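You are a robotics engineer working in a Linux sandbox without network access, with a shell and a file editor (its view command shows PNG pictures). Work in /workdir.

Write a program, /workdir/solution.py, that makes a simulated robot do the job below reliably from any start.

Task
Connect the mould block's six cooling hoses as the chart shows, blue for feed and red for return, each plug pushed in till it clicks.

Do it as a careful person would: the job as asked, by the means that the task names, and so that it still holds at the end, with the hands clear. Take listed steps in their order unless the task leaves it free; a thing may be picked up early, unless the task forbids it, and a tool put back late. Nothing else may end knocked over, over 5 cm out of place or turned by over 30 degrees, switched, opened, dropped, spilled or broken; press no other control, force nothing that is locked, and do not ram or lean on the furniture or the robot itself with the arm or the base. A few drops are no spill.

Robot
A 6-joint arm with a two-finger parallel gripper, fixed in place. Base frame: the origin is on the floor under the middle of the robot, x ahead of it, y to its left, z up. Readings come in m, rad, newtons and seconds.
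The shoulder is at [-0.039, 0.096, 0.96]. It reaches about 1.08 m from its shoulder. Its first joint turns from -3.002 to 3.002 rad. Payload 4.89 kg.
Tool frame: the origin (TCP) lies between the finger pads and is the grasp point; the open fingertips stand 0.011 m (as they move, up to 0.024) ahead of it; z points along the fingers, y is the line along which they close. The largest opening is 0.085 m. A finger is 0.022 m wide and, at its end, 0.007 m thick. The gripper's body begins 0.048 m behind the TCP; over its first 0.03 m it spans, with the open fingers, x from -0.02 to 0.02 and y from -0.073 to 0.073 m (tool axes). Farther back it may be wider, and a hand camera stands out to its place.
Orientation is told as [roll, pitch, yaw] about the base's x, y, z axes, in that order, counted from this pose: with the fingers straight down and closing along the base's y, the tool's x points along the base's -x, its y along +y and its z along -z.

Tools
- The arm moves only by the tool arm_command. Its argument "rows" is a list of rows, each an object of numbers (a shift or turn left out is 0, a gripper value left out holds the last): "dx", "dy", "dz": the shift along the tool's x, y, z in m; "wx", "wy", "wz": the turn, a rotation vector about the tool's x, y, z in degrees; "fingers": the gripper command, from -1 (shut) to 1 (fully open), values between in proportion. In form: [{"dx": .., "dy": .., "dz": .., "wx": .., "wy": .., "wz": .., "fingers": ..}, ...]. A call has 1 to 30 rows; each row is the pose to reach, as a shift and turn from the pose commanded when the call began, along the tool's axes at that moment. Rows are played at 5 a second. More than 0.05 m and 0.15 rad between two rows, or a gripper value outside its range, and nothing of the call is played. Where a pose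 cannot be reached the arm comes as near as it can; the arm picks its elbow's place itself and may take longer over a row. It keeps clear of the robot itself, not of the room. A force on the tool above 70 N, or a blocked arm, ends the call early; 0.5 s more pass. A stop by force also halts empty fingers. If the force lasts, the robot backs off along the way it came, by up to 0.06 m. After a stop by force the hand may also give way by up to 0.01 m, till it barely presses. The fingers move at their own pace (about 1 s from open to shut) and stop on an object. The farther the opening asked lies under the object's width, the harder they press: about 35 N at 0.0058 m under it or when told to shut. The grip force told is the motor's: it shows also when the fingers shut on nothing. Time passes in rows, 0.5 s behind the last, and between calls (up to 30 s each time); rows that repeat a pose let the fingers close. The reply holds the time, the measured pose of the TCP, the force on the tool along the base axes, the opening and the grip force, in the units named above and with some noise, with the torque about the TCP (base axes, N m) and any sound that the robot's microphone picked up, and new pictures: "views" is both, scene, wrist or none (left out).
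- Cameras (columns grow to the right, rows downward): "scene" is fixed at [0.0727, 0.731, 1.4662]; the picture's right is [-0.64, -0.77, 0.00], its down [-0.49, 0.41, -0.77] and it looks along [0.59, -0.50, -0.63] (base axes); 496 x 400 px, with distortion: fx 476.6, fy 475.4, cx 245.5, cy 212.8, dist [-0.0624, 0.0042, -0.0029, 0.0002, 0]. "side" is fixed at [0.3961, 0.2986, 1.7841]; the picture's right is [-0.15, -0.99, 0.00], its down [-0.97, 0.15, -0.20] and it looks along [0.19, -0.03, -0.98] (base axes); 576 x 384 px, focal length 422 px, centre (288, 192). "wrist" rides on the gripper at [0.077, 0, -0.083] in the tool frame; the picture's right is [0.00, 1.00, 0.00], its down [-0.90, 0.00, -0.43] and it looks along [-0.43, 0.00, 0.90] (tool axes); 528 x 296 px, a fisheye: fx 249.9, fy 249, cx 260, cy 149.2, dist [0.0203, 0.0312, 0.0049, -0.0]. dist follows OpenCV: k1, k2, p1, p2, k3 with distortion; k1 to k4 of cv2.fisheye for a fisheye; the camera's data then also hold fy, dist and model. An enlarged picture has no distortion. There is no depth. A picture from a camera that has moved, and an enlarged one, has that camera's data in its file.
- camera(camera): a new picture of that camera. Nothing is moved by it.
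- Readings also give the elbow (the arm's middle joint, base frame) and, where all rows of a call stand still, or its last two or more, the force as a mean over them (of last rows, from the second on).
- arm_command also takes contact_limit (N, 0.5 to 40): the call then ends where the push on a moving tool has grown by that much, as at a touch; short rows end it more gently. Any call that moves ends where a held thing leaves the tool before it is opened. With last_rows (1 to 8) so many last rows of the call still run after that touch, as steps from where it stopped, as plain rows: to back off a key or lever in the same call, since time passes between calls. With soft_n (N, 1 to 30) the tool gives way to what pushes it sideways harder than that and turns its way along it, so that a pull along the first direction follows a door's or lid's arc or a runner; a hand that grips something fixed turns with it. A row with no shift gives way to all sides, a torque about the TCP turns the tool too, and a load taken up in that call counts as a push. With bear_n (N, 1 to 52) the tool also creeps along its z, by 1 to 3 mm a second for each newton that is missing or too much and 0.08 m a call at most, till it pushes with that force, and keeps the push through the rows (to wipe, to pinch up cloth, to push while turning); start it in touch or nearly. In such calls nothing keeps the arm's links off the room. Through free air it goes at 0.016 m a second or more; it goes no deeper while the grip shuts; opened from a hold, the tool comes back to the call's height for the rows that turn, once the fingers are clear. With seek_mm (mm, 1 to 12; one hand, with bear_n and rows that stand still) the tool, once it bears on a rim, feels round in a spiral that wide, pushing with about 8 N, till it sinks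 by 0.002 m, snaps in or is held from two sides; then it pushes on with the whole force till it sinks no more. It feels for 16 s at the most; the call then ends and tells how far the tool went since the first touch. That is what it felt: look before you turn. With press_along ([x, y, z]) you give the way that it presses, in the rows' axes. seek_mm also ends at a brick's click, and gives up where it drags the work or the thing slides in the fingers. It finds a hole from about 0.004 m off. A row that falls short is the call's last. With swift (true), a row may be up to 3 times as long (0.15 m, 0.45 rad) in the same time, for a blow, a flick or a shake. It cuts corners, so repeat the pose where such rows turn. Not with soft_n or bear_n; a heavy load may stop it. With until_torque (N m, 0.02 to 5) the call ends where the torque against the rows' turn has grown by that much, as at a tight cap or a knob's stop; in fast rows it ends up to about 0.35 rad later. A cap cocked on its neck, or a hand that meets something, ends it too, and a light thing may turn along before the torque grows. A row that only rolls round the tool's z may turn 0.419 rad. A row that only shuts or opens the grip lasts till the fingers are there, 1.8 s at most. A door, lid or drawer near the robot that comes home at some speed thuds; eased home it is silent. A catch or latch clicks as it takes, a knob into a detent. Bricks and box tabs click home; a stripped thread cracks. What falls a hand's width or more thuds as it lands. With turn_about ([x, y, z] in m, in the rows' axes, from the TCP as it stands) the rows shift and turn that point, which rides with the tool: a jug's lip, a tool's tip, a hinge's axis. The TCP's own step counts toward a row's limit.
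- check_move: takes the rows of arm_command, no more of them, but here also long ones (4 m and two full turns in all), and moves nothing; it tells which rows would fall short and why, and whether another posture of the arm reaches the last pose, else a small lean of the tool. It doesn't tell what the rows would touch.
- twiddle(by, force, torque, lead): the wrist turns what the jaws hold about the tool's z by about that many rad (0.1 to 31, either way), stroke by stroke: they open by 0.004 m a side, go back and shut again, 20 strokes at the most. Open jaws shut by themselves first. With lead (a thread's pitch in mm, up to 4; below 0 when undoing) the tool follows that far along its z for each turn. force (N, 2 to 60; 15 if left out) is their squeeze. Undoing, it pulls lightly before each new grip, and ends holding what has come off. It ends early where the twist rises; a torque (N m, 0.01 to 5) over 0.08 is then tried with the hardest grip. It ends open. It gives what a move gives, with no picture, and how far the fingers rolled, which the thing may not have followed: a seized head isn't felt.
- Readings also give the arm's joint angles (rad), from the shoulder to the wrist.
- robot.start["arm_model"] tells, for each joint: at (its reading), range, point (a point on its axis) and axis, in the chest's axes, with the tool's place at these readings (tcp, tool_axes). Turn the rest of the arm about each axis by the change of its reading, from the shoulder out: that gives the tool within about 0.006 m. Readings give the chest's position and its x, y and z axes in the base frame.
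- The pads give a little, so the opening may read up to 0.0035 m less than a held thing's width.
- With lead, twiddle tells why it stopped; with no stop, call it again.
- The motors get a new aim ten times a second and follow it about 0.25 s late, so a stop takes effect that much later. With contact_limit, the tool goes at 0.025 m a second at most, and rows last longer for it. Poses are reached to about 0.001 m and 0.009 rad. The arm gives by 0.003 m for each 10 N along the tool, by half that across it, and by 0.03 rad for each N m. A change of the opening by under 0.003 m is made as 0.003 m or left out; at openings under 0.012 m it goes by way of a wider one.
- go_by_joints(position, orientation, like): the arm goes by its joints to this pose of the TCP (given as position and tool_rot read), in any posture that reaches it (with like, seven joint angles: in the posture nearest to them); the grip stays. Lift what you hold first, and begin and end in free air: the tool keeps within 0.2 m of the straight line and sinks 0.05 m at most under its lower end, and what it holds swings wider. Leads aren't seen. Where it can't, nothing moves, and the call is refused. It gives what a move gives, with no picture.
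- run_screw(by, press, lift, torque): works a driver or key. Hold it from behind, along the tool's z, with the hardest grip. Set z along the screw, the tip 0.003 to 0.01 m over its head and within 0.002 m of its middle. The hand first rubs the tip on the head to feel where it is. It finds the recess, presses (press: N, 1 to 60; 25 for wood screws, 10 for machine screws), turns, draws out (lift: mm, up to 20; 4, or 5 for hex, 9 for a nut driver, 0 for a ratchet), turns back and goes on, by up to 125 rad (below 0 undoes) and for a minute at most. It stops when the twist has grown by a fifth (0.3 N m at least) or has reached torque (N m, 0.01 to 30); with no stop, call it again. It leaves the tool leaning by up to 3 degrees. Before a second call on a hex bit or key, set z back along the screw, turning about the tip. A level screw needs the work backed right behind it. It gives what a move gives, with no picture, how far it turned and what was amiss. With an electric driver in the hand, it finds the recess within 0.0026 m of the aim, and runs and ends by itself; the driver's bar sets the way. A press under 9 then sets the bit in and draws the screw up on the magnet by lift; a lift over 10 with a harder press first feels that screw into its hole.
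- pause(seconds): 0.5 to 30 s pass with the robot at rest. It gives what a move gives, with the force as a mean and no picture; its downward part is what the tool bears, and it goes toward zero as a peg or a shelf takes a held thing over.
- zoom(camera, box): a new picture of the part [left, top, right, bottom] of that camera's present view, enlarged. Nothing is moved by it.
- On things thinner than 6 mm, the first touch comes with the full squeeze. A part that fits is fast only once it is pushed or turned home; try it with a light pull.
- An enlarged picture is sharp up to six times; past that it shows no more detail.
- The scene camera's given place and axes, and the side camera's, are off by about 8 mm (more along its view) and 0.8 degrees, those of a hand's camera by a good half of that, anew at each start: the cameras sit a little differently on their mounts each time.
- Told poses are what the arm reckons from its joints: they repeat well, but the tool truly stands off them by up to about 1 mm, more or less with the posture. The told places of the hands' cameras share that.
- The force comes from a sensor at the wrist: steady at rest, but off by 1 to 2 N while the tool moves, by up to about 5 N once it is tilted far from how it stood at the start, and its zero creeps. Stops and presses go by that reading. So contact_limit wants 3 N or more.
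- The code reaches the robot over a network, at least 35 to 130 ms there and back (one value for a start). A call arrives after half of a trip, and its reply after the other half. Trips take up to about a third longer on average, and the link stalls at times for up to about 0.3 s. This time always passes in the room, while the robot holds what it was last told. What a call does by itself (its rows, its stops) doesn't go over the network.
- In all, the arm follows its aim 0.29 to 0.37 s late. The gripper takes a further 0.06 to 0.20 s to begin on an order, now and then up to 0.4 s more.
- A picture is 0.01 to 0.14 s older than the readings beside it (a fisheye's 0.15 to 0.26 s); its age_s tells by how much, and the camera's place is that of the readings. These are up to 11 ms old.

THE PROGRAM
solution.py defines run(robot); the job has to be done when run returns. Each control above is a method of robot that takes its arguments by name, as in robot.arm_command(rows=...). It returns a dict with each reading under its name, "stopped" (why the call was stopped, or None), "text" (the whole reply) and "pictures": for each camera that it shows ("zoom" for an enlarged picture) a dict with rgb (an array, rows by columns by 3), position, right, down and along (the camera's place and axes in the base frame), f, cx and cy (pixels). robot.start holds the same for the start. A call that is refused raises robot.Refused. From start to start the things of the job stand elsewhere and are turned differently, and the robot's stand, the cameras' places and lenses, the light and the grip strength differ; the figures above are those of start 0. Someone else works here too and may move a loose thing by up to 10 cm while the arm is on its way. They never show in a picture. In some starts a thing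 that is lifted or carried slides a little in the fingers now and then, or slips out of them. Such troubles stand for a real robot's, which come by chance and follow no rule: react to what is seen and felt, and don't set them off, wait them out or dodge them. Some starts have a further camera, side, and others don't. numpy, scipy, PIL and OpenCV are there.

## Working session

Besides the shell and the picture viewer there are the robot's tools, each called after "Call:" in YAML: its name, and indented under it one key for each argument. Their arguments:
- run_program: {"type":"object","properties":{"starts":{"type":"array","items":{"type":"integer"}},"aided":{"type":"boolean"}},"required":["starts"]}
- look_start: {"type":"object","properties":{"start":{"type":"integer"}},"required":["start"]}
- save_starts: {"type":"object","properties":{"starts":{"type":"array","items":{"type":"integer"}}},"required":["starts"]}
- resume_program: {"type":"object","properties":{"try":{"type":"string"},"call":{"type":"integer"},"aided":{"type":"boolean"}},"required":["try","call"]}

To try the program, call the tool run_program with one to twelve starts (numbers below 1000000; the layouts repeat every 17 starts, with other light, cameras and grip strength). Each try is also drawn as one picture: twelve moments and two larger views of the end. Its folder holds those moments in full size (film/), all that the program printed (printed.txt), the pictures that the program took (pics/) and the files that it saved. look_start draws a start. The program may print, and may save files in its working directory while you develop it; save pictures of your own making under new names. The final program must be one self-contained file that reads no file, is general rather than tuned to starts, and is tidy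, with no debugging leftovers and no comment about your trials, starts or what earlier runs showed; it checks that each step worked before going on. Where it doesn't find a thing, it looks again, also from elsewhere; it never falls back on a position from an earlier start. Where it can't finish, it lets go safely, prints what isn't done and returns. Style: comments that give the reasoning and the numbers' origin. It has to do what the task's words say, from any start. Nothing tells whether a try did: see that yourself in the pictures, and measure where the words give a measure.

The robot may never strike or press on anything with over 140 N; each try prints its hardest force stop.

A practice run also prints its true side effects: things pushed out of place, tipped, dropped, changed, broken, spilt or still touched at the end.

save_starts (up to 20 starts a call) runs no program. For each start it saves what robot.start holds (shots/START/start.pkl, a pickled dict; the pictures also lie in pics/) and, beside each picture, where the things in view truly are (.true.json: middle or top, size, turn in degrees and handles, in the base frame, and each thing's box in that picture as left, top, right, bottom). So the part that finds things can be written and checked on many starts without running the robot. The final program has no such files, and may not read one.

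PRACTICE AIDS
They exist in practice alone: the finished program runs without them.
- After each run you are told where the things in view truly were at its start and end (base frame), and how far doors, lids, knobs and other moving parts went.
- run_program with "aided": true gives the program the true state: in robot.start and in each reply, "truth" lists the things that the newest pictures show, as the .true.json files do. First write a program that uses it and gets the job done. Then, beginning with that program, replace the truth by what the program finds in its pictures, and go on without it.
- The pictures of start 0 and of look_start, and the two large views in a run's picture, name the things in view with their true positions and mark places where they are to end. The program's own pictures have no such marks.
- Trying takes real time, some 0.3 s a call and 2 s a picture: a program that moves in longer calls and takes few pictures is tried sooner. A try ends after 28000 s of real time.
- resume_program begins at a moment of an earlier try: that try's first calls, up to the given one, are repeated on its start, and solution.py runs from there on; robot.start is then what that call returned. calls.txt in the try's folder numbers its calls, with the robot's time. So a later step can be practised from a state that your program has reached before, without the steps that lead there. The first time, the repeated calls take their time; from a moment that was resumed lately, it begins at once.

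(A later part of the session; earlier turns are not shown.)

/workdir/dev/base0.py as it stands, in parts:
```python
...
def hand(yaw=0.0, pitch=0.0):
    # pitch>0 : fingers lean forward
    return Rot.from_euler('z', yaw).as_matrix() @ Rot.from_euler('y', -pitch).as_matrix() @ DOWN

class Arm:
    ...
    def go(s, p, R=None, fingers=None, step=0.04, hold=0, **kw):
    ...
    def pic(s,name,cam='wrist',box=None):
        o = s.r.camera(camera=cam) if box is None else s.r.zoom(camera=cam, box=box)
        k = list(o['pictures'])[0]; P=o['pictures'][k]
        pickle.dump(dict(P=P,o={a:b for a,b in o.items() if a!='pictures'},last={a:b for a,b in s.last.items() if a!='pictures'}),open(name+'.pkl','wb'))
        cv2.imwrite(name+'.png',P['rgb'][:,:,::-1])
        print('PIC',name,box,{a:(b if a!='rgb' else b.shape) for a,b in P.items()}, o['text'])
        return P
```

View /workdir/runs/002_start0/film.png

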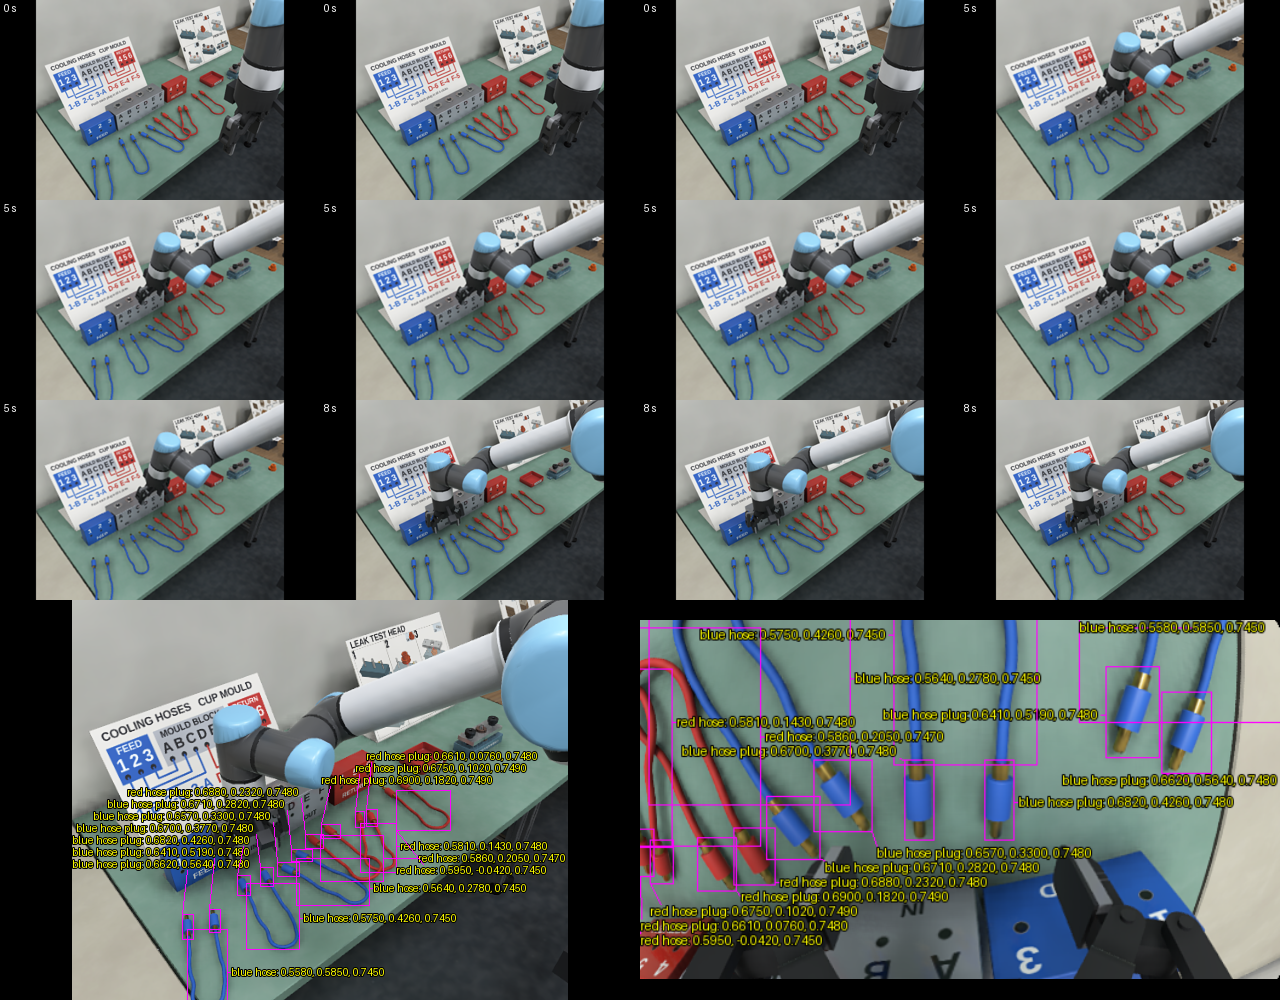

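```bash
cd /workdir; cat > dev/grid.py <<'EOF'
import sys,cv2,numpy as np
def grid(files,out,cols=3,rot=True,scale=1.0,labels=True):
    ims=[]
    for f in files:
        im=cv2.imread(f) if isinstance(f,str) else f
        if rot and not (isinstance(f,str) and ('scene' in f or 'side' in f)): im=im[::-1,::-1].copy()
        if scale!=1: im=cv2.resize(im,None,fx=scale,fy=scale,interpolation=cv2.INTER_AREA if scale<1 else cv2.INTER_CUBIC)
        if labels and isinstance(f,str): cv2.putText(im,f.split('/')[-1][:-4],(3,14),0,0.5,(0,255,255),1)
        ims.append(im)
    rows=[]
    W=max(i.shape[1] for i in ims)
    for r in range(0,len(ims),cols):
        rr=ims[r:r+cols]; H=max(i.shape[0] for i in rr)
        row=np.zeros((H,W*cols,3),np.uint8)
        for k,i in enumerate(rr): row[:i.shape[0],k*W:k*W+i.shape[1]]=i
        rows.append(row)
    cv2.imwrite(out,np.vstack(rows))
if __name__=='__main__':
    grid(sys.argv[4:],sys.argv[1],int(sys.argv[2]),scale=float(sys.argv[3]))
EOF
R=runs/002_start0; python3 dev/grid.py view/g.png 3 1 $R/over.png $R/front.png $R/plug.png $R/over_z.png $R/front_z.png $R/plug_z.png $R/scene_z.png $R/scene_z2.png; cut -c1-400 $R/printed.txt | grep PIC
```

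```text
PIC over None {'position': array([0.4734, 0.2693, 1.1042]), 'right': array([-1.3e-03,  1.0e+00,  2.0e-04]), 'down': array([0.9035, 0.0011, 0.4286]), 'along': array([ 4.286e-01,  8.000e-04, -9.035e-01]), 'f': 249.9, 'cx': 260.0, 'cy': 149.2, 'fy': 249.0, 'dist': array([ 0.0203,  0.0312,  0.0049, -0.    ]), 'model': 'fisheye', 'age_s': 0.252, 'rgb': (296, 528, 3)} taken
PIC over_z [132, 74, 396, 222] {'position': array([0.4734, 0.2693, 1.1042]), 'right': array([-1.3e-03,  1.0e+00,  2.0e-04]), 'down': array([0.9035, 0.0011, 0.4286]), 'along': array([ 4.286e-01,  8.000e-04, -9.035e-01]), 'f': 443.0, 'cx': 254.3, 'cy': 266.4, 'age_s': 0.232, 'rgb': (528, 528, 3)} 1.77 times; it has an f, cx and cy of its own
PIC front None {'position': array([0.5789, 0.2685, 0.9523]), 'right': array([-1.7e-03,  1.0e+00, -5.0e-04]), 'down': array([0.6994, 0.0016, 0.7147]), 'along': array([ 0.7147,  0.0009, -0.6994]), 'f': 249.9, 'cx': 260.0, 'cy': 149.2, 'fy': 249.0, 'dist': array([ 0.0203,  0.0312,  0.0049, -0.    ]), 'model': 'fisheye', 'age_s': 0.248, 'rgb': (296, 528, 3)} taken
PIC front_z [176, 100, 352, 200] {'position': array([0.5789, 0.2685, 0.9523]), 'right': array([-1.7e-03,  1.0e+00, -5.0e-04]), 'down': array([0.6994, 0.0016, 0.7148]), 'along': array([ 0.7148,  0.0009, -0.6994]), 'f': 710.9, 'cx': 250.8, 'cy': 261.4, 'age_s': 0.251, 'rgb': (528, 528, 3)} 2.84 times; it has an f, cx and cy of its own
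PIC scene_z [80, 150, 260, 300] {'position': array([0.0727, 0.731 , 1.4662]), 'right': array([-0.6405, -0.7679,  0.    ]), 'down': array([-0.4871,  0.4063, -0.7731]), 'along': array([ 0.5937, -0.4952, -0.6343]), 'f': 1237.2, 'cx': 446.2, 'cy': 164.0, 'age_s': 0.076, 'rgb': (394, 496, 3)} 2.60 times; it has an f, cx and cy of its own
PIC scene_z2 [0, 60, 240, 230] {'position': array([0.0727, 0.731 , 1.4662]), 'right': array([-0.6405, -0.7679,  0.    ]), 'down': array([-0.4871,  0.4063, -0.7731]), 'along': array([ 0.5937, -0.4952, -0.6343]), 'f': 962.9, 'cx': 507.0, 'cy': 336.5, 'age_s': 0.089, 'rgb': (394, 496, 3)} 2.02 times; it has an f, cx and cy of its own
PIC plug None {'position': array([0.5947, 0.4162, 0.914 ]), 'right': array([0.2207, 0.9753, 0.0028]), 'down': array([ 0.8806, -0.2005,  0.4293]), 'along': array([ 0.4193, -0.0923, -0.9032]), 'f': 249.9, 'cx': 260.0, 'cy': 149.2, 'fy': 249.0, 'dist': array([ 0.0203,  0.0312,  0.0049, -0.    ]), 'model': 'fisheye', 'age_s': 0.247, 'rgb': (296, 528, 3)} taken
PIC plug_z [176, 100, 352, 200] {'position': array([0.5947, 0.4161, 0.914 ]), 'right': array([0.2207, 0.9754, 0.0029]), 'down': array([ 0.8805, -0.2005,  0.4293]), 'along': array([ 0.4194, -0.0923, -0.9032]), 'f': 710.9, 'cx': 250.8, 'cy': 261.4, 'age_s': 0.25, 'rgb': (528, 528, 3)} 2.84 times; it has an f, cx and cy of its own
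```

View /workdir/view/g.png

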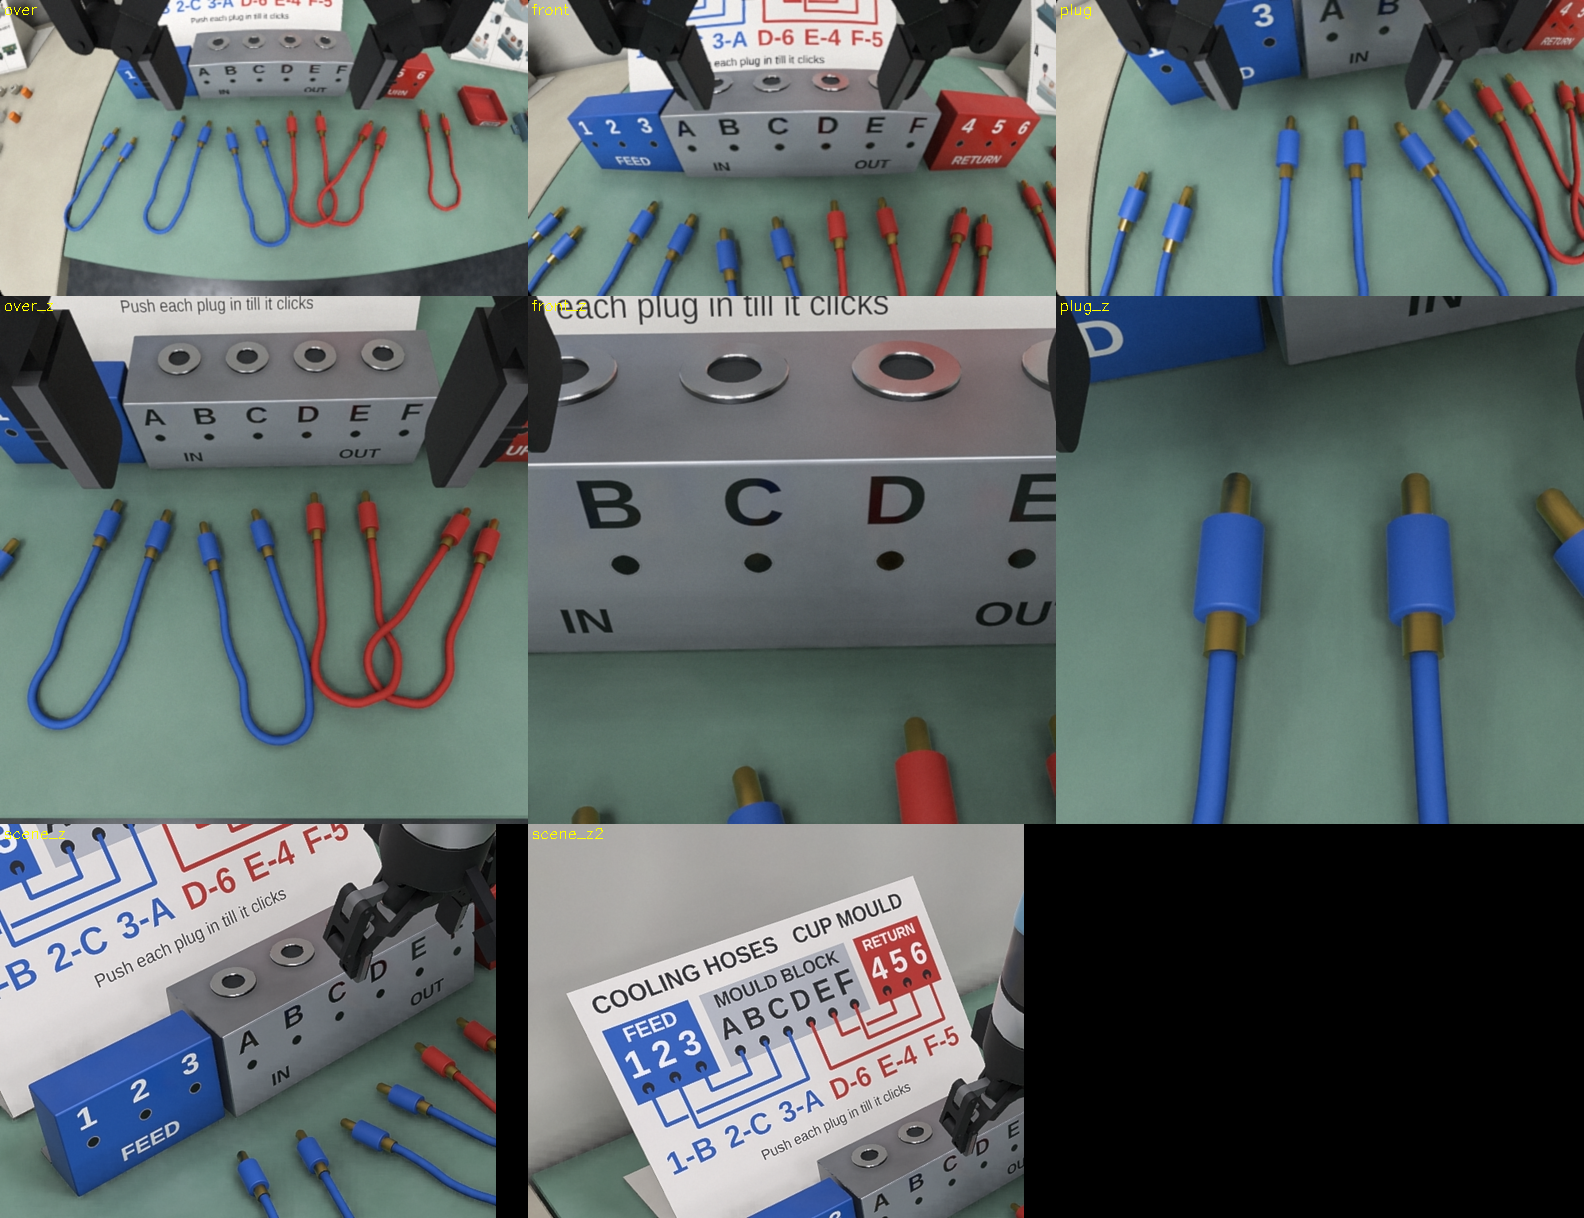

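```bash
cd /workdir; cat > dev/e2.py <<'EOF'
def look(a,target,yaw,pitch,dist,roll=0):
    R=hand(yaw,pitch)@Rot.from_euler('z',roll).as_matrix()
    cam=np.array(target)-R@np.array([-0.43,0,0.903])*dist
    a.go(cam-R@np.array([0.077,0,-0.083]),R,hold=2)
def run(robot):
    a=Arm(robot)
    a.go([0.55,0.27,1.02],hand(0,0),hold=2)
    a.pic('full_z',box=[0,0,528,296])
    a.pic('mid_z',box=[64,0,464,296])
    a.pic('side_z',box=[0,0,296,296])
    k=0
    for T,yaw,pitch,dist,roll in [([0.765,0.26,0.80],0,0.5,0.27,0),([0.765,0.38,0.80],0.4,0.5,0.27,0),([0.765,0.42,0.80],-0.35,0.5,0.27,0),([0.765,0.42,0.80],0,0.1,0.27,0.5),([0.765,0.26,0.80],0,0.1,0.27,-0.5),([0.765,0.1,0.80],0.35,0.5,0.27,0),([0.765,0.12,0.80],-0.4,0.5,0.27,0)]:
        look(a,T,yaw,pitch,dist,roll)
        a.pic('v%d'%k,box=[130,0,390,200]); k+=1
    look(a,[0.765,0.26,0.785],0,0.6,0.19)
    a.pic('hole',box=[216,105,304,193])
    look(a,[0.765,0.42,0.785],0,0.6,0.19)
    a.pic('hole2',box=[216,105,304,193])
    a.go([0.6,0.27,0.95],hand(0,0),fingers=-0.6,hold=5)
    a.pic('fing')
    a.pic('fing_z',box=[200,150,320,270])
EOF
cat dev/base0.py dev/e2.py > solution.py
```

```text
(no output)
```

Call:
run_program:
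  starts: [0]

```text
start 0: the program ran to its end; ended at 27 s after 25 calls; force stops 0; side effects: none; picture: runs/003_start0/film.png
truly, at the start (base frame, m): blue hose middle [0.558, 0.585, 0.745]; blue hose plug middle [0.662, 0.564, 0.748], turned 65.0 degrees; blue hose plug middle [0.641, 0.519, 0.748], turned 65.0 degrees; blue hose middle [0.575, 0.426, 0.745]; blue hose plug middle [0.682, 0.426, 0.748], turned 77.0 degrees; blue hose plug middle [0.67, 0.377, 0.748], turned 77.0 degrees; blue hose middle [0.564, 0.278, 0.745]; blue hose plug middle [0.657, 0.33, 0.748], turned 106.0 degrees; blue hose plug middle [0.671, 0.282, 0.748], turned 106.0 degrees; red hose middle [0.586, 0.205, 0.747]; red hose plug middle [0.688, 0.232, 0.748], turned 91.0 degrees; red hose plug middle [0.69, 0.182, 0.749], turned 91.0 degrees; red hose middle [0.581, 0.143, 0.748]; red hose plug middle [0.675, 0.102, 0.749], turned 54.0 degrees; red hose plug middle [0.661, 0.076, 0.748], turned 63.0 degrees; red hose middle [0.595, -0.042, 0.745]
truly, at the end (base frame, m): blue hose middle [0.558, 0.585, 0.745]; blue hose plug middle [0.662, 0.564, 0.748], turned 65.0 degrees; blue hose plug middle [0.641, 0.519, 0.748], turned 65.0 degrees; blue hose middle [0.575, 0.426, 0.745]; blue hose plug middle [0.682, 0.426, 0.748], turned 77.0 degrees; blue hose plug middle [0.67, 0.377, 0.748], turned 77.0 degrees; blue hose middle [0.564, 0.278, 0.745]; blue hose plug middle [0.657, 0.33, 0.748], turned 106.0 degrees; blue hose plug middle [0.671, 0.282, 0.748], turned 106.0 degrees; red hose middle [0.586, 0.205, 0.747]; red hose plug middle [0.688, 0.232, 0.748], turned 91.0 degrees; red hose plug middle [0.69, 0.182, 0.749], turned 91.0 degrees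; red hose middle [0.581, 0.143, 0.748]; red hose plug middle [0.675, 0.102, 0.749], turned 54.0 degrees; red hose plug middle [0.661, 0.076, 0.748], turned 63.0 degrees; red hose middle [0.595, -0.042, 0.745]
s z of: [2.793, -3.142] | chest position: [0.0, -0.0001, 0.9601] | chest axes: [[1.0, 0.0, 0.0], [0.0, 1.0, 0.0], [0.0, 0.0, 1.0]]
PIC hole [216, 105, 304, 193] {'position': array([0.601 , 0.2597, 0.8814]), 'right': array([-0.0014,  1.    , -0.003 ]), 'down': array([0.503 , 0.0034, 0.8642]), 'along': array([ 8.643e-01, -3.000e-04, -5.030e-01]), 'f': 1464.5, 'cx': 263.8, 'cy': 264.9, 'age_s': 0.229, 'rgb': (528, 528, 3)} 5.86 times; it has an f, cx and cy of its own
GO [0.7111 0.42   0.8554] | t: 24.0 | position: [0.7106, 0.4195, 0.8556] | tool_rot: [0.0, -0.602, 0.0] | ft_force: [0.4, -0.5, 0.1] | mean force: [0.94, 0.21, -0.14] | ft_torque: [0.11, 0.02, 0.06] | width: 0.0852 | finger_force: 0.0 | joint angles: [0.482, 0.73, 0.0, 1.613, 2.889, 1.836, 0.408] | elbow: [0.308, 0.137, 1.2769] | joints allow a turn about the tool's z of: [2.618, -3.316] | chest position: [0.0, -0.0001, 0.9601] | chest axes: [[1.0, 0.0001, 0.0], [-0.0001, 1.0, 0.0], [0.0, 0.0, 1.0]]
PIC hole2 [216, 105, 304, 193] {'position': array([0.6007, 0.4192, 0.8815]), 'right': array([5.e-04, 1.e+00, 1.e-03]), 'down': array([ 0.5009, -0.001 ,  0.8655]), 'along': array([ 8.655e-01,  1.000e-04, -5.009e-01]), 'f': 1464.5, 'cx': 263.8, 'cy': 264.9, 'age_s': 0.253, 'rgb': (528, 528, 3)} 5.86 times; it has an f, cx and cy of its own
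GO [0.6  0.27 0.95] | t: 27.0 | position: [0.5996, 0.2699, 0.9504] | tool_rot: [0.002, 0.0, 0.003] | ft_force: [-0.2, 0.0, 0.1] | mean force: [-0.51, -0.41, 0.05] | ft_torque: [0.0, -0.02, 0.01] | width: 0.0172 | finger_force: 0.1 | joint angles: [0.239, 0.323, 0.0, 1.698, 2.021, 1.569, 0.236] | elbow: [0.1901, 0.0388, 1.363] | joints allow a turn about the tool's z of: [2.793, -3.142] | chest position: [0.0, -0.0001, 0.9601] | chest axes: [[1.0, 0.0, 0.0], [0.0, 1.0, 0.0], [0.0, 0.0, 1.0]]
PIC fing None {'position': array([0.5231, 0.269 , 1.034 ]), 'right': array([-0.0028,  1.    ,  0.003 ]), 'down': array([0.9028, 0.0012, 0.4302]), 'along': array([ 0.4302,  0.0039, -0.9028]), 'f': 249.9, 'cx': 260.0, 'cy': 149.2, 'fy': 249.0, 'dist': array([ 0.0203,  0.0312,  0.0049, -0.    ]), 'model': 'fisheye', 'age_s': 0.248, 'rgb': (296, 528, 3)} taken
PIC fing_z [200, 150, 320, 270] {'position': array([0.5231, 0.269 , 1.034 ]), 'right': array([-0.0028,  1.    ,  0.0031]), 'down': array([0.9028, 0.0012, 0.4302]), 'along': array([ 0.4302,  0.0039, -0.9028]), 'f': 996.7, 'cx': 263.8, 'cy': -3.6, 'age_s': 0.251, 'rgb': (528, 528, 3)} 3.99 times; it has an f, cx and cy of its own
```

```bash
cd /workdir; R=runs/003_start0; python3 dev/grid.py view/g.png 4 0.85 $R/full_z.png $R/mid_z.png $R/side_z.png $R/v?.png $R/hole.png $R/hole2.png  $R/fing.png $R/fing_z.png; grep PIC $R/printed.txt | sed -e 's/{.*\(.f.: \)/\1/' | head -4
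```

```text
PIC full_z [0, 0, 528, 296] 'f': 123.1, 'cx': 263.8, 'cy': 263.8, 'age_s': 0.252, 'rgb': (528, 528, 3)} 0.49 times; it has an f, cx and cy of its own
PIC mid_z [64, 0, 464, 296] 'f': 233.8, 'cx': 256.0, 'cy': 265.8, 'age_s': 0.232, 'rgb': (528, 528, 3)} 0.94 times; it has an f, cx and cy of its own
PIC side_z [0, 0, 296, 296] 'f': 265.3, 'cx': 473.8, 'cy': 266.5, 'age_s': 0.246, 'rgb': (528, 528, 3)} 1.06 times; it has an f, cx and cy of its own
PIC v0 [130, 0, 390, 200] 'f': 411.6, 'cx': 263.8, 'cy': 369.4, 'age_s': 0.238, 'rgb': (528, 528, 3)} 1.65 times; it has an f, cx and cy of its own
```

View /workdir/view/g.png

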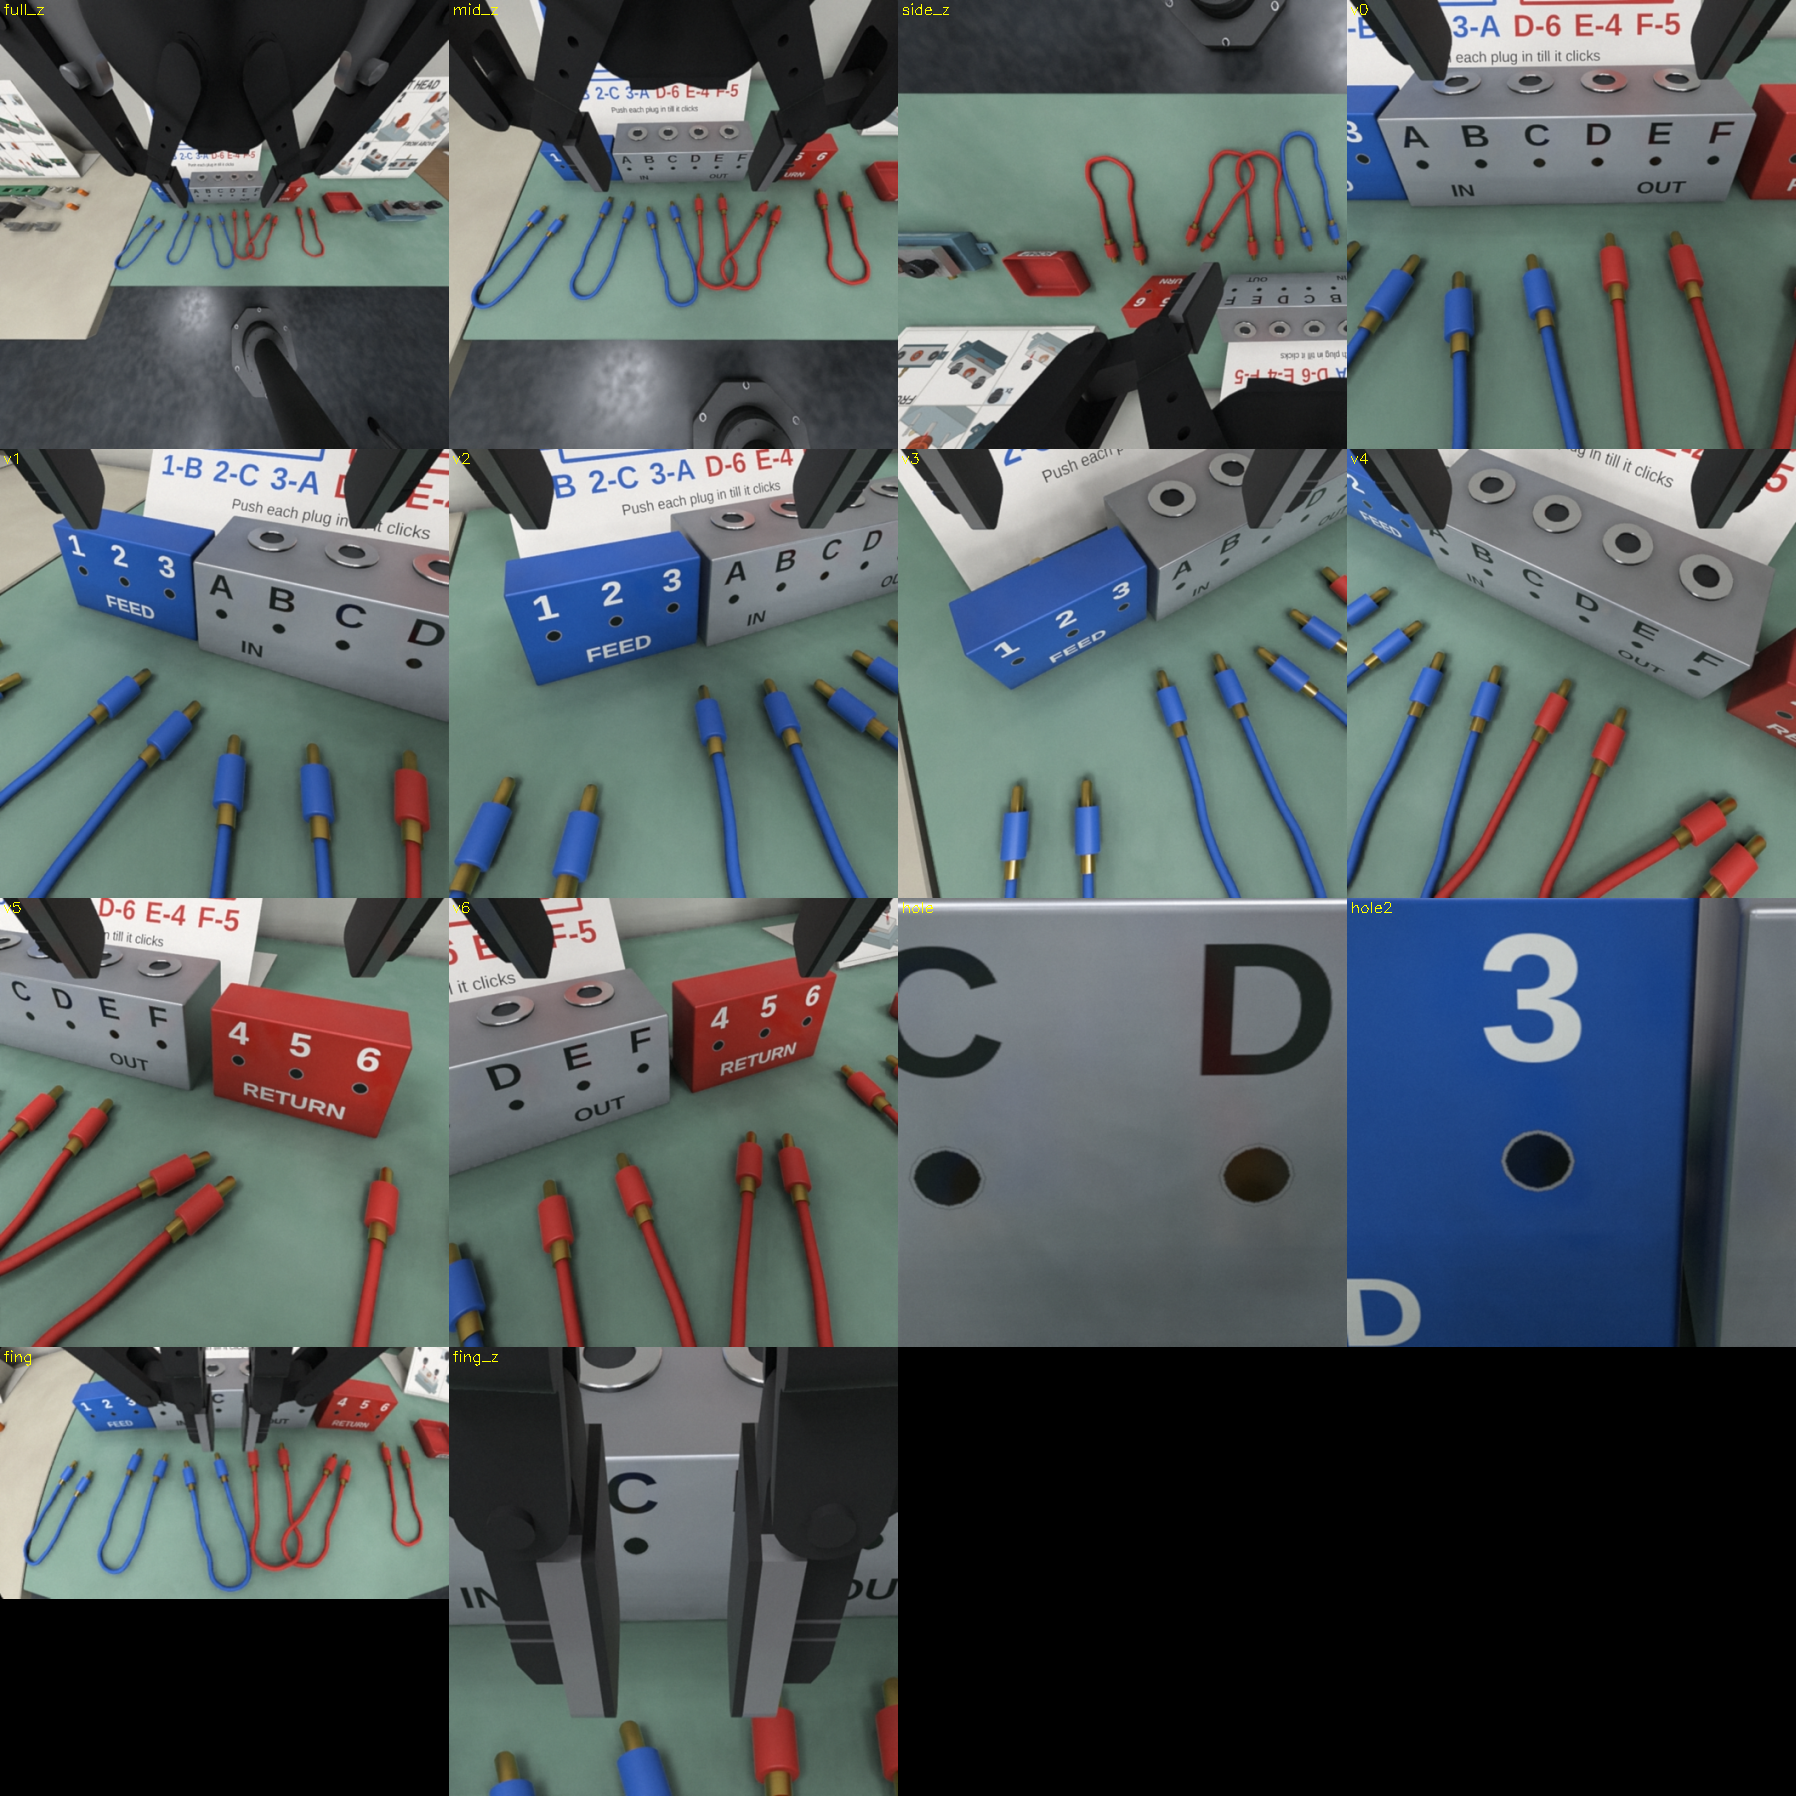

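```bash
cd /workdir; cat > dev/ba0.py <<'EOF'
import pickle,cv2,numpy as np,sys
sys.path.insert(0,'dev')
from base0 import *
from scipy.optimize import least_squares
R0='runs/003_start0/'
def blobs(P):
    g=P['rgb'].max(2).astype(np.float32)
    bg=cv2.morphologyEx(g,cv2.MORPH_CLOSE,cv2.getStructuringElement(cv2.MORPH_ELLIPSE,(int(P['f']*0.07)|1,)*2))
    bg=cv2.medianBlur(P['rgb'].max(2),int(P['f']*0.1)|1).astype(np.float32)
    m=(g<0.62*bg).astype(np.uint8)
    n,lab,st,c=cv2.connectedComponentsWithStats(m)
    out=[]
    for i in range(1,n):
        if st[i,4]<25 or st[i,4]>6000: continue
        ys,xs=np.nonzero(lab==i); C=np.cov(np.vstack([xs,ys])); ev=np.linalg.eigvalsh(C)
        fill=st[i,4]/(4*np.pi*np.sqrt(ev[0]*ev[1]))
        if fill>0.97 and ev[0]/ev[1]>0.15: out.append((xs.mean(),ys.mean(),4*np.sqrt(ev[1]),4*np.sqrt(ev[0])))
    return np.array(out)
def M(P): return np.array([P['right'],P['down'],P['along']])
def proj(P,X,c=None):
    q=(X-P['position'])@M(P).T
    if c is not None: q=Rot.from_rotvec(c[3:6]).apply(q)+c[:3]
    return q[:,:2]/q[:,2:]*P['f']+[P['cx'],P['cy']]
names=['v%d'%i for i in range(7)]+['hole','hole2']
Ps=[pickle.load(open(R0+n+'.pkl','rb'))['P'] for n in names]
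B=[blobs(P) for P in Ps]
def hit(P,uv,z):
    d=np.array([(uv[0]-P['cx'])/P['f'],(uv[1]-P['cy'])/P['f'],1])@M(P); return P['position']+d*(z-P['position'][2])/d[2]
for P,b in zip(Ps,B): print(np.round([hit(P,x,0.79)[:2] for x in b],3).tolist())
pts=np.array([hit(P,x,0.79) for P,b in zip(Ps,B) for x in b]); 
pickle.dump((Ps,B),open('/tmp/b.pkl','wb'))
# cluster
X=[]
for p in pts:
    if p[0]<0.73 or p[0]>0.80: continue
    if not any(np.linalg.norm(p-q)<0.02 for q in X): X.append(p)
X=np.array(sorted(X,key=lambda p:-p[1])); print(X)
obs=[]
for k,(P,b) in enumerate(zip(Ps,B)):
    for x in b:
        p=hit(P,x,0.79); d=np.linalg.norm(X-p,axis=1)
        if d.min()<0.018: obs.append((k,d.argmin(),x[:2],x[2]))
def res(v):
    c=v[:6]; Y=v[6:].reshape(-1,3)
    return np.concatenate([(proj(Ps[k],Y[j:j+1],c)[0]-uv)*411/Ps[k]['f'] for k,j,uv,_ in obs]+[c[:3]/0.004*0.3,c[3:]/0.008*0.3])
r=least_squares(res,np.r_[np.zeros(6),X.ravel()],loss='soft_l1',x_scale=0.001)
np.set_printoptions(precision=4,suppress=True)
print(r.x[:6]); Y=r.x[6:].reshape(-1,3); print(Y); print(np.linalg.norm(np.diff(Y,axis=0),axis=1))
e=res(r.x)[:-6].reshape(-1,2)
for (k,j,uv,D),ee in zip(obs,e): print(k,j,ee, D/Ps[k]['f']*((Y[j]-Ps[k]['position'])@Ps[k]['along']))
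print(np.sqrt(np.diag(np.linalg.inv(r.jac.T@r.jac)))[:12]*0.3)
EOF
python3 dev/ba0.py
```

```text
[[0.742, 0.369], [0.744, 0.283], [0.743, 0.326], [0.746, 0.196], [0.745, 0.24], [0.747, 0.153], [0.748, 0.416], [0.875, 0.303], [0.878, 0.226]]
[[0.747, 0.242], [0.745, 0.285], [0.744, 0.328], [0.743, 0.372], [0.75, 0.419], [0.75, 0.462], [0.749, 0.505], [0.872, 0.293], [0.87, 0.37]]
[[0.749, 0.513], [0.749, 0.469], [0.749, 0.426], [0.743, 0.378], [0.744, 0.335], [0.745, 0.291], [0.746, 0.247]]
[[0.752, 0.469], [0.829, 0.331]]
[[0.749, 0.238], [0.835, 0.167], [0.833, 0.238], [0.831, 0.309], [0.829, 0.38]]
[[0.75, -0.004], [0.75, 0.04], [0.75, 0.083], [0.748, 0.146], [0.746, 0.189], [0.746, 0.232], [0.744, 0.274]]
[[0.745, 0.238], [0.746, 0.194], [0.747, 0.151], [0.749, 0.088], [0.749, 0.045], [0.749, 0.001], [0.871, 0.241], [0.873, 0.164]]
[[0.743, 0.283], [0.744, 0.241]]
[[0.748, 0.424]]
[[ 0.74936123  0.50474109  0.79      ]
 [ 0.74963952  0.46200868  0.79      ]
 [ 0.74823861  0.41649395  0.79      ]
 [ 0.74183667  0.36923334  0.79      ]
 [ 0.74298269  0.32620854  0.79      ]
 [ 0.74410912  0.28314608  0.79      ]
 [ 0.74514669  0.23984807  0.79      ]
 [ 0.74622546  0.19646645  0.79      ]
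 [ 0.74722177  0.15308973  0.79      ]
 [ 0.74977101  0.08271935  0.79      ]
 [ 0.75003954  0.03957708  0.79      ]
 [ 0.75002634 -0.00381027  0.79      ]]
[ 0.0004 -0.0025  0.0035  0.0015 -0.0045 -0.0034]
[[ 0.7561  0.5145  0.7874]
 [ 0.7559  0.4694  0.7877]
 [ 0.756   0.4245  0.7877]
 [ 0.7493  0.375   0.7874]
 [ 0.7504  0.3301  0.7873]
 [ 0.7508  0.2852  0.7878]
 [ 0.7517  0.2403  0.7878]
 [ 0.752   0.1952  0.7883]
 [ 0.7529  0.1505  0.7882]
 [ 0.7551  0.0852  0.7882]
 [ 0.755   0.0405  0.7883]
 [ 0.755  -0.0043  0.7882]]
[0.0451 0.0449 0.05   0.045  0.0448 0.0449 0.0451 0.0447 0.0654 0.0447
 0.0448]
0 3 [0.0234 0.0344] 0.009428613773513315
0 5 [0.4123 0.0943] 0.009146945966022474
0 4 [0.0818 0.0198] 0.009173871999734943
0 7 [0.0172 0.1172] 0.009265223081964844
0 6 [0.5233 0.1237] 0.008956015804721273
0 8 [0.0254 0.0969] 0.009408069033571708
0 2 [0.1458 0.2305] 0.009757409957941325
1 6 [0.1986 0.167 ] 0.010409150561133201
1 5 [0.1849 0.2392] 0.009575259355584889
1 4 [-0.1157  0.0915] 0.009234872222045352
1 3 [-0.0711  0.1623] 0.009018582529549788
1 2 [-0.1009  0.2331] 0.008891490155864186
1 1 [ 0.1284 -0.0557] 0.00901200189062246
1 0 [ 0.0004 -0.0016] 0.008971205705628845
2 0 [0.0003 0.0013] 0.009514983419713649
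2 1 [-0.1181 -0.0477] 0.00903816500652511
2 2 [-0.088   0.2067] 0.008845753047560141
2 3 [-0.0487 -0.2153] 0.008994147342006431
2 4 [-0.0221 -0.1548] 0.009475506867218748
2 5 [-0.2967 -0.0905] 0.009461507829566491
2 6 [-0.3535 -0.1649] 0.009713321713013971
3 1 [0.099  0.1394] 0.008782837849132677
4 6 [-0.0711 -0.1584] 0.008908548601328566
5 11 [ 0.0107 -0.045 ] 0.00986096918748656
5 10 [ 0.0408 -0.1731] 0.009366039446963617
5 9 [ 0.0177 -0.0739] 0.008895010279870845
5 8 [ 0.0654 -0.2728] 0.009283123074186472
5 7 [ 0.0474 -0.209 ] 0.009208700283326985
5 6 [-0.3671 -0.3351] 0.009471069552172829
5 5 [-0.1502 -0.2527] 0.009655307334236623
6 6 [0.3644 0.0784] 0.009979545953873027
6 7 [0.0035 0.069 ] 0.00953335046924158
6 8 [0.0135 0.1578] 0.009019400249657375
6 9 [0.0204 0.0775] 0.009108827103593056
6 10 [0.0519 0.2009] 0.009032539482666262
6 11 [0.015  0.0572] 0.009424627636746773
7 5 [-0.2307  0.0007] 0.009252743575933335
7 6 [-0.3878  0.0473] 0.009179155170006326
8 2 [ 0.0109 -0.4751] 0.009211395614069976
[0.0002 0.0005 0.0003 0.0009 0.0007 0.0005 0.0003 0.0002 0.0006 0.0003
 0.0002 0.0005]
```

```bash
cd /workdir; cat > dev/e3.py <<'EOF'
def fo(w): return w/0.0852*2-1
def show(o):
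    for t in o.get('truth',[]):
        if 'blue hose plug'==t['name']: print('   ',t['centre'],t['yaw'],t['tilt'],t['foot_top_z'])
def run(robot):
    a=Arm(robot)
    a.go([0.6,0.4,0.95],hand(0,0),hold=0)
    h=math.radians(-13); u=np.array([math.cos(h),math.sin(h),0])
    S=np.array([0.682,0.426,0.7485])-0.004*u
    pitch=0.26
    R=hand(h,pitch)
    off=np.array([0,0,0.018])
    a.go(S-R@off+[0,0,0.05],R,fingers=fo(0.035),hold=1)
    a.pic('pre',box=[180,110,340,270])
    a.go(S-R@off+[0,0,0.008],R,hold=1)
    a.go(S-R@off-[0,0,0.008],R,contact_limit=4,step=0.002)
    a.go(S-R@off,R,hold=2)
    a.go(a.p,R,fingers=-1,hold=3)
    a.pic('grip',box=[200,110,320,230])
    a.go(a.p+[0,0,0.05],hold=2)
    a.pic('lift',box=[200,110,320,230])
    a.pic('scene_lift','scene',box=[100,220,260,380])
    H=np.array([0.7559,0.4694,0.7878]); n=np.array([1,0,0.]); R=hand(0,pitch)
    a.go(H-n*0.036-R@off,R,hold=3)
    a.pic('near',box=[200,110,320,230])
    o=robot.camera(camera='wrist'); show(o)
    for k in range(14):
        a.go(H-n*(0.032-0.0015*k)-R@off,R,hold=2)
        if k in (3,8): a.pic('in%d'%k,box=[200,110,320,230])
        if abs(a.last['ft_force'][0])>35: break
    a.pic('in',box=[200,110,320,230])
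    o=robot.camera(camera='wrist'); show(o)
    a.go(a.p,R,fingers=fo(0.03),hold=3)
    a.go(a.p+[-0.02,0,0.12],hold=2)
    a.pic('after')
    a.pic('scene_after','scene',box=[70,200,270,400])
EOF
cat dev/base0.py dev/e3.py > solution.py
```

```text
(no output)
```

Call:
run_program:
  starts: [0]
  aided: true

```text
start 0: the program ran to its end; ended at 39 s after 36 calls; force stops 0; side effects: none; picture: runs/004_start0/film.png
truly, at the start (base frame, m): blue hose middle [0.558, 0.585, 0.745]; blue hose plug middle [0.662, 0.564, 0.748], turned 65.0 degrees; blue hose plug middle [0.641, 0.519, 0.748], turned 65.0 degrees; blue hose middle [0.575, 0.426, 0.745]; blue hose plug middle [0.682, 0.426, 0.748], turned 77.0 degrees; blue hose plug middle [0.67, 0.377, 0.748], turned 77.0 degrees; blue hose middle [0.564, 0.278, 0.745]; blue hose plug middle [0.657, 0.33, 0.748], turned 106.0 degrees; blue hose plug middle [0.671, 0.282, 0.748], turned 106.0 degrees; red hose middle [0.586, 0.205, 0.747]; red hose plug middle [0.688, 0.232, 0.748], turned 91.0 degrees; red hose plug middle [0.69, 0.182, 0.749], turned 91.0 degrees; red hose middle [0.581, 0.143, 0.748]; red hose plug middle [0.675, 0.102, 0.749], turned 54.0 degrees; red hose plug middle [0.661, 0.076, 0.748], turned 63.0 degrees; red hose middle [0.595, -0.042, 0.745]
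truly, at the end (base frame, m): blue hose middle [0.558, 0.585, 0.745]; blue hose plug middle [0.662, 0.564, 0.748], turned 65.0 degrees; blue hose plug middle [0.641, 0.519, 0.748], turned 65.0 degrees; blue hose middle [0.629, 0.446, 0.758]; blue hose plug middle [0.742, 0.47, 0.787], turned 90.0 degrees; blue hose plug middle [0.708, 0.362, 0.749], turned 60.0 degrees; blue hose middle [0.564, 0.278, 0.745]; blue hose plug middle [0.657, 0.33, 0.748], turned 106.0 degrees; blue hose plug middle [0.671, 0.282, 0.748], turned 106.0 degrees; red hose middle [0.586, 0.205, 0.747]; red hose plug middle [0.688, 0.232, 0.748], turned 91.0 degrees; red hose plug middle [0.69, 0.182, 0.749], turned 91.0 degrees; red hose middle [0.581, 0.143, 0.748]; red hose plug middle [0.675, 0.102, 0.749], turned 54.0 degrees; red hose plug middle [0.661, 0.076, 0.748], turned 63.0 degrees; red hose middle [0.595, -0.042, 0.745]
ow a turn about the tool's z of: [2.443, -3.491] | chest position: [-0.0003, -0.0002, 0.9601] | chest axes: [[1.0, 0.0, 0.0004], [0.0, 1.0, 0.0001], [-0.0004, -0.0001, 1.0]]
PIC in [200, 110, 320, 230] {'position': array([0.639 , 0.4692, 0.8681]), 'right': array([-0.0033,  1.    ,  0.0011]), 'down': array([0.7686, 0.0019, 0.6397]), 'along': array([ 0.6397,  0.003 , -0.7686]), 'f': 1044.3, 'cx': 263.8, 'cy': 169.5, 'age_s': 0.229, 'rgb': (528, 528, 3)} 4.18 times; it has an f, cx and cy of its own
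    [0.662, 0.564, 0.748] 65.0 90 [0.74, 0.757]
    [0.641, 0.519, 0.748] 65.0 90 [0.74, 0.757]
    [0.742, 0.47, 0.788] 90.0 90 [0.779, 0.797]
    [0.708, 0.362, 0.749] 60.0 90 [0.738, 0.759]
    [0.657, 0.33, 0.748] 106.0 90 [0.74, 0.757]
    [0.671, 0.282, 0.748] 106.0 90 [0.74, 0.757]
GO [0.7388 0.4694 0.8052] | t: 37.0 | position: [0.7337, 0.4702, 0.8059] | tool_rot: [0.0, -0.249, 0.003] | ft_force: [-0.1, -0.9, -0.6] | mean force: [-0.06, -0.86, -0.67] | ft_torque: [0.13, -0.05, 0.03] | width: 0.0304 | finger_force: 0.0 | joint angles: [0.478, 0.894, 0.0, 1.236, 2.353, 1.684, 0.463] | elbow: [0.351, 0.159, 1.2259] | joints allow a turn about the tool's z of: [2.443, -3.491] | chest position: [0.0, -0.0001, 0.9601] | chest axes: [[1.0, 0.0, 0.0], [0.0, 1.0, 0.0], [0.0, 0.0, 1.0]]
GO [0.7188 0.4694 0.9252] | t: 38.9 | position: [0.7175, 0.4696, 0.9251] | tool_rot: [0.002, -0.262, 0.003] | ft_force: [0.4, -0.9, 0.1] | mean force: [-0.19, -0.65, -0.03] | ft_torque: [0.13, 0.04, 0.02] | width: 0.0304 | finger_force: 0.0 | joint angles: [0.49, 0.728, 0.0, 1.211, 2.173, 1.691, 0.473] | elbow: [0.306, 0.1391, 1.2771] | joints allow a turn about the tool's z of: [2.443, -3.491] | chest position: [0.0, -0.0001, 0.9601] | chest axes: [[1.0, 0.0, 0.0], [0.0, 1.0, 0.0], [0.0, 0.0, 1.0]]
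PIC after None {'position': array([0.6221, 0.4687, 0.9862]), 'right': array([-0.0034,  1.    ,  0.0022]), 'down': array([0.7609, 0.0011, 0.6489]), 'along': array([ 0.6489,  0.0039, -0.7609]), 'f': 249.9, 'cx': 260.0, 'cy': 149.2, 'fy': 249.0, 'dist': array([ 0.0203,  0.0312,  0.0049, -0.    ]), 'model': 'fisheye', 'age_s': 0.223, 'rgb': (296, 528, 3)} taken
PIC scene_after [70, 200, 270, 400] {'position': array([0.0727, 0.731 , 1.4662]), 'right': array([-0.6405, -0.7679,  0.    ]), 'down': array([-0.4871,  0.4063, -0.7731]), 'along': array([ 0.5937, -0.4952, -0.6343]), 'f': 917.0, 'cx': 396.5, 'cy': 24.5, 'age_s': 0.105, 'rgb': (394, 496, 3)} 1.92 times; it has an f, cx and cy of its own
```

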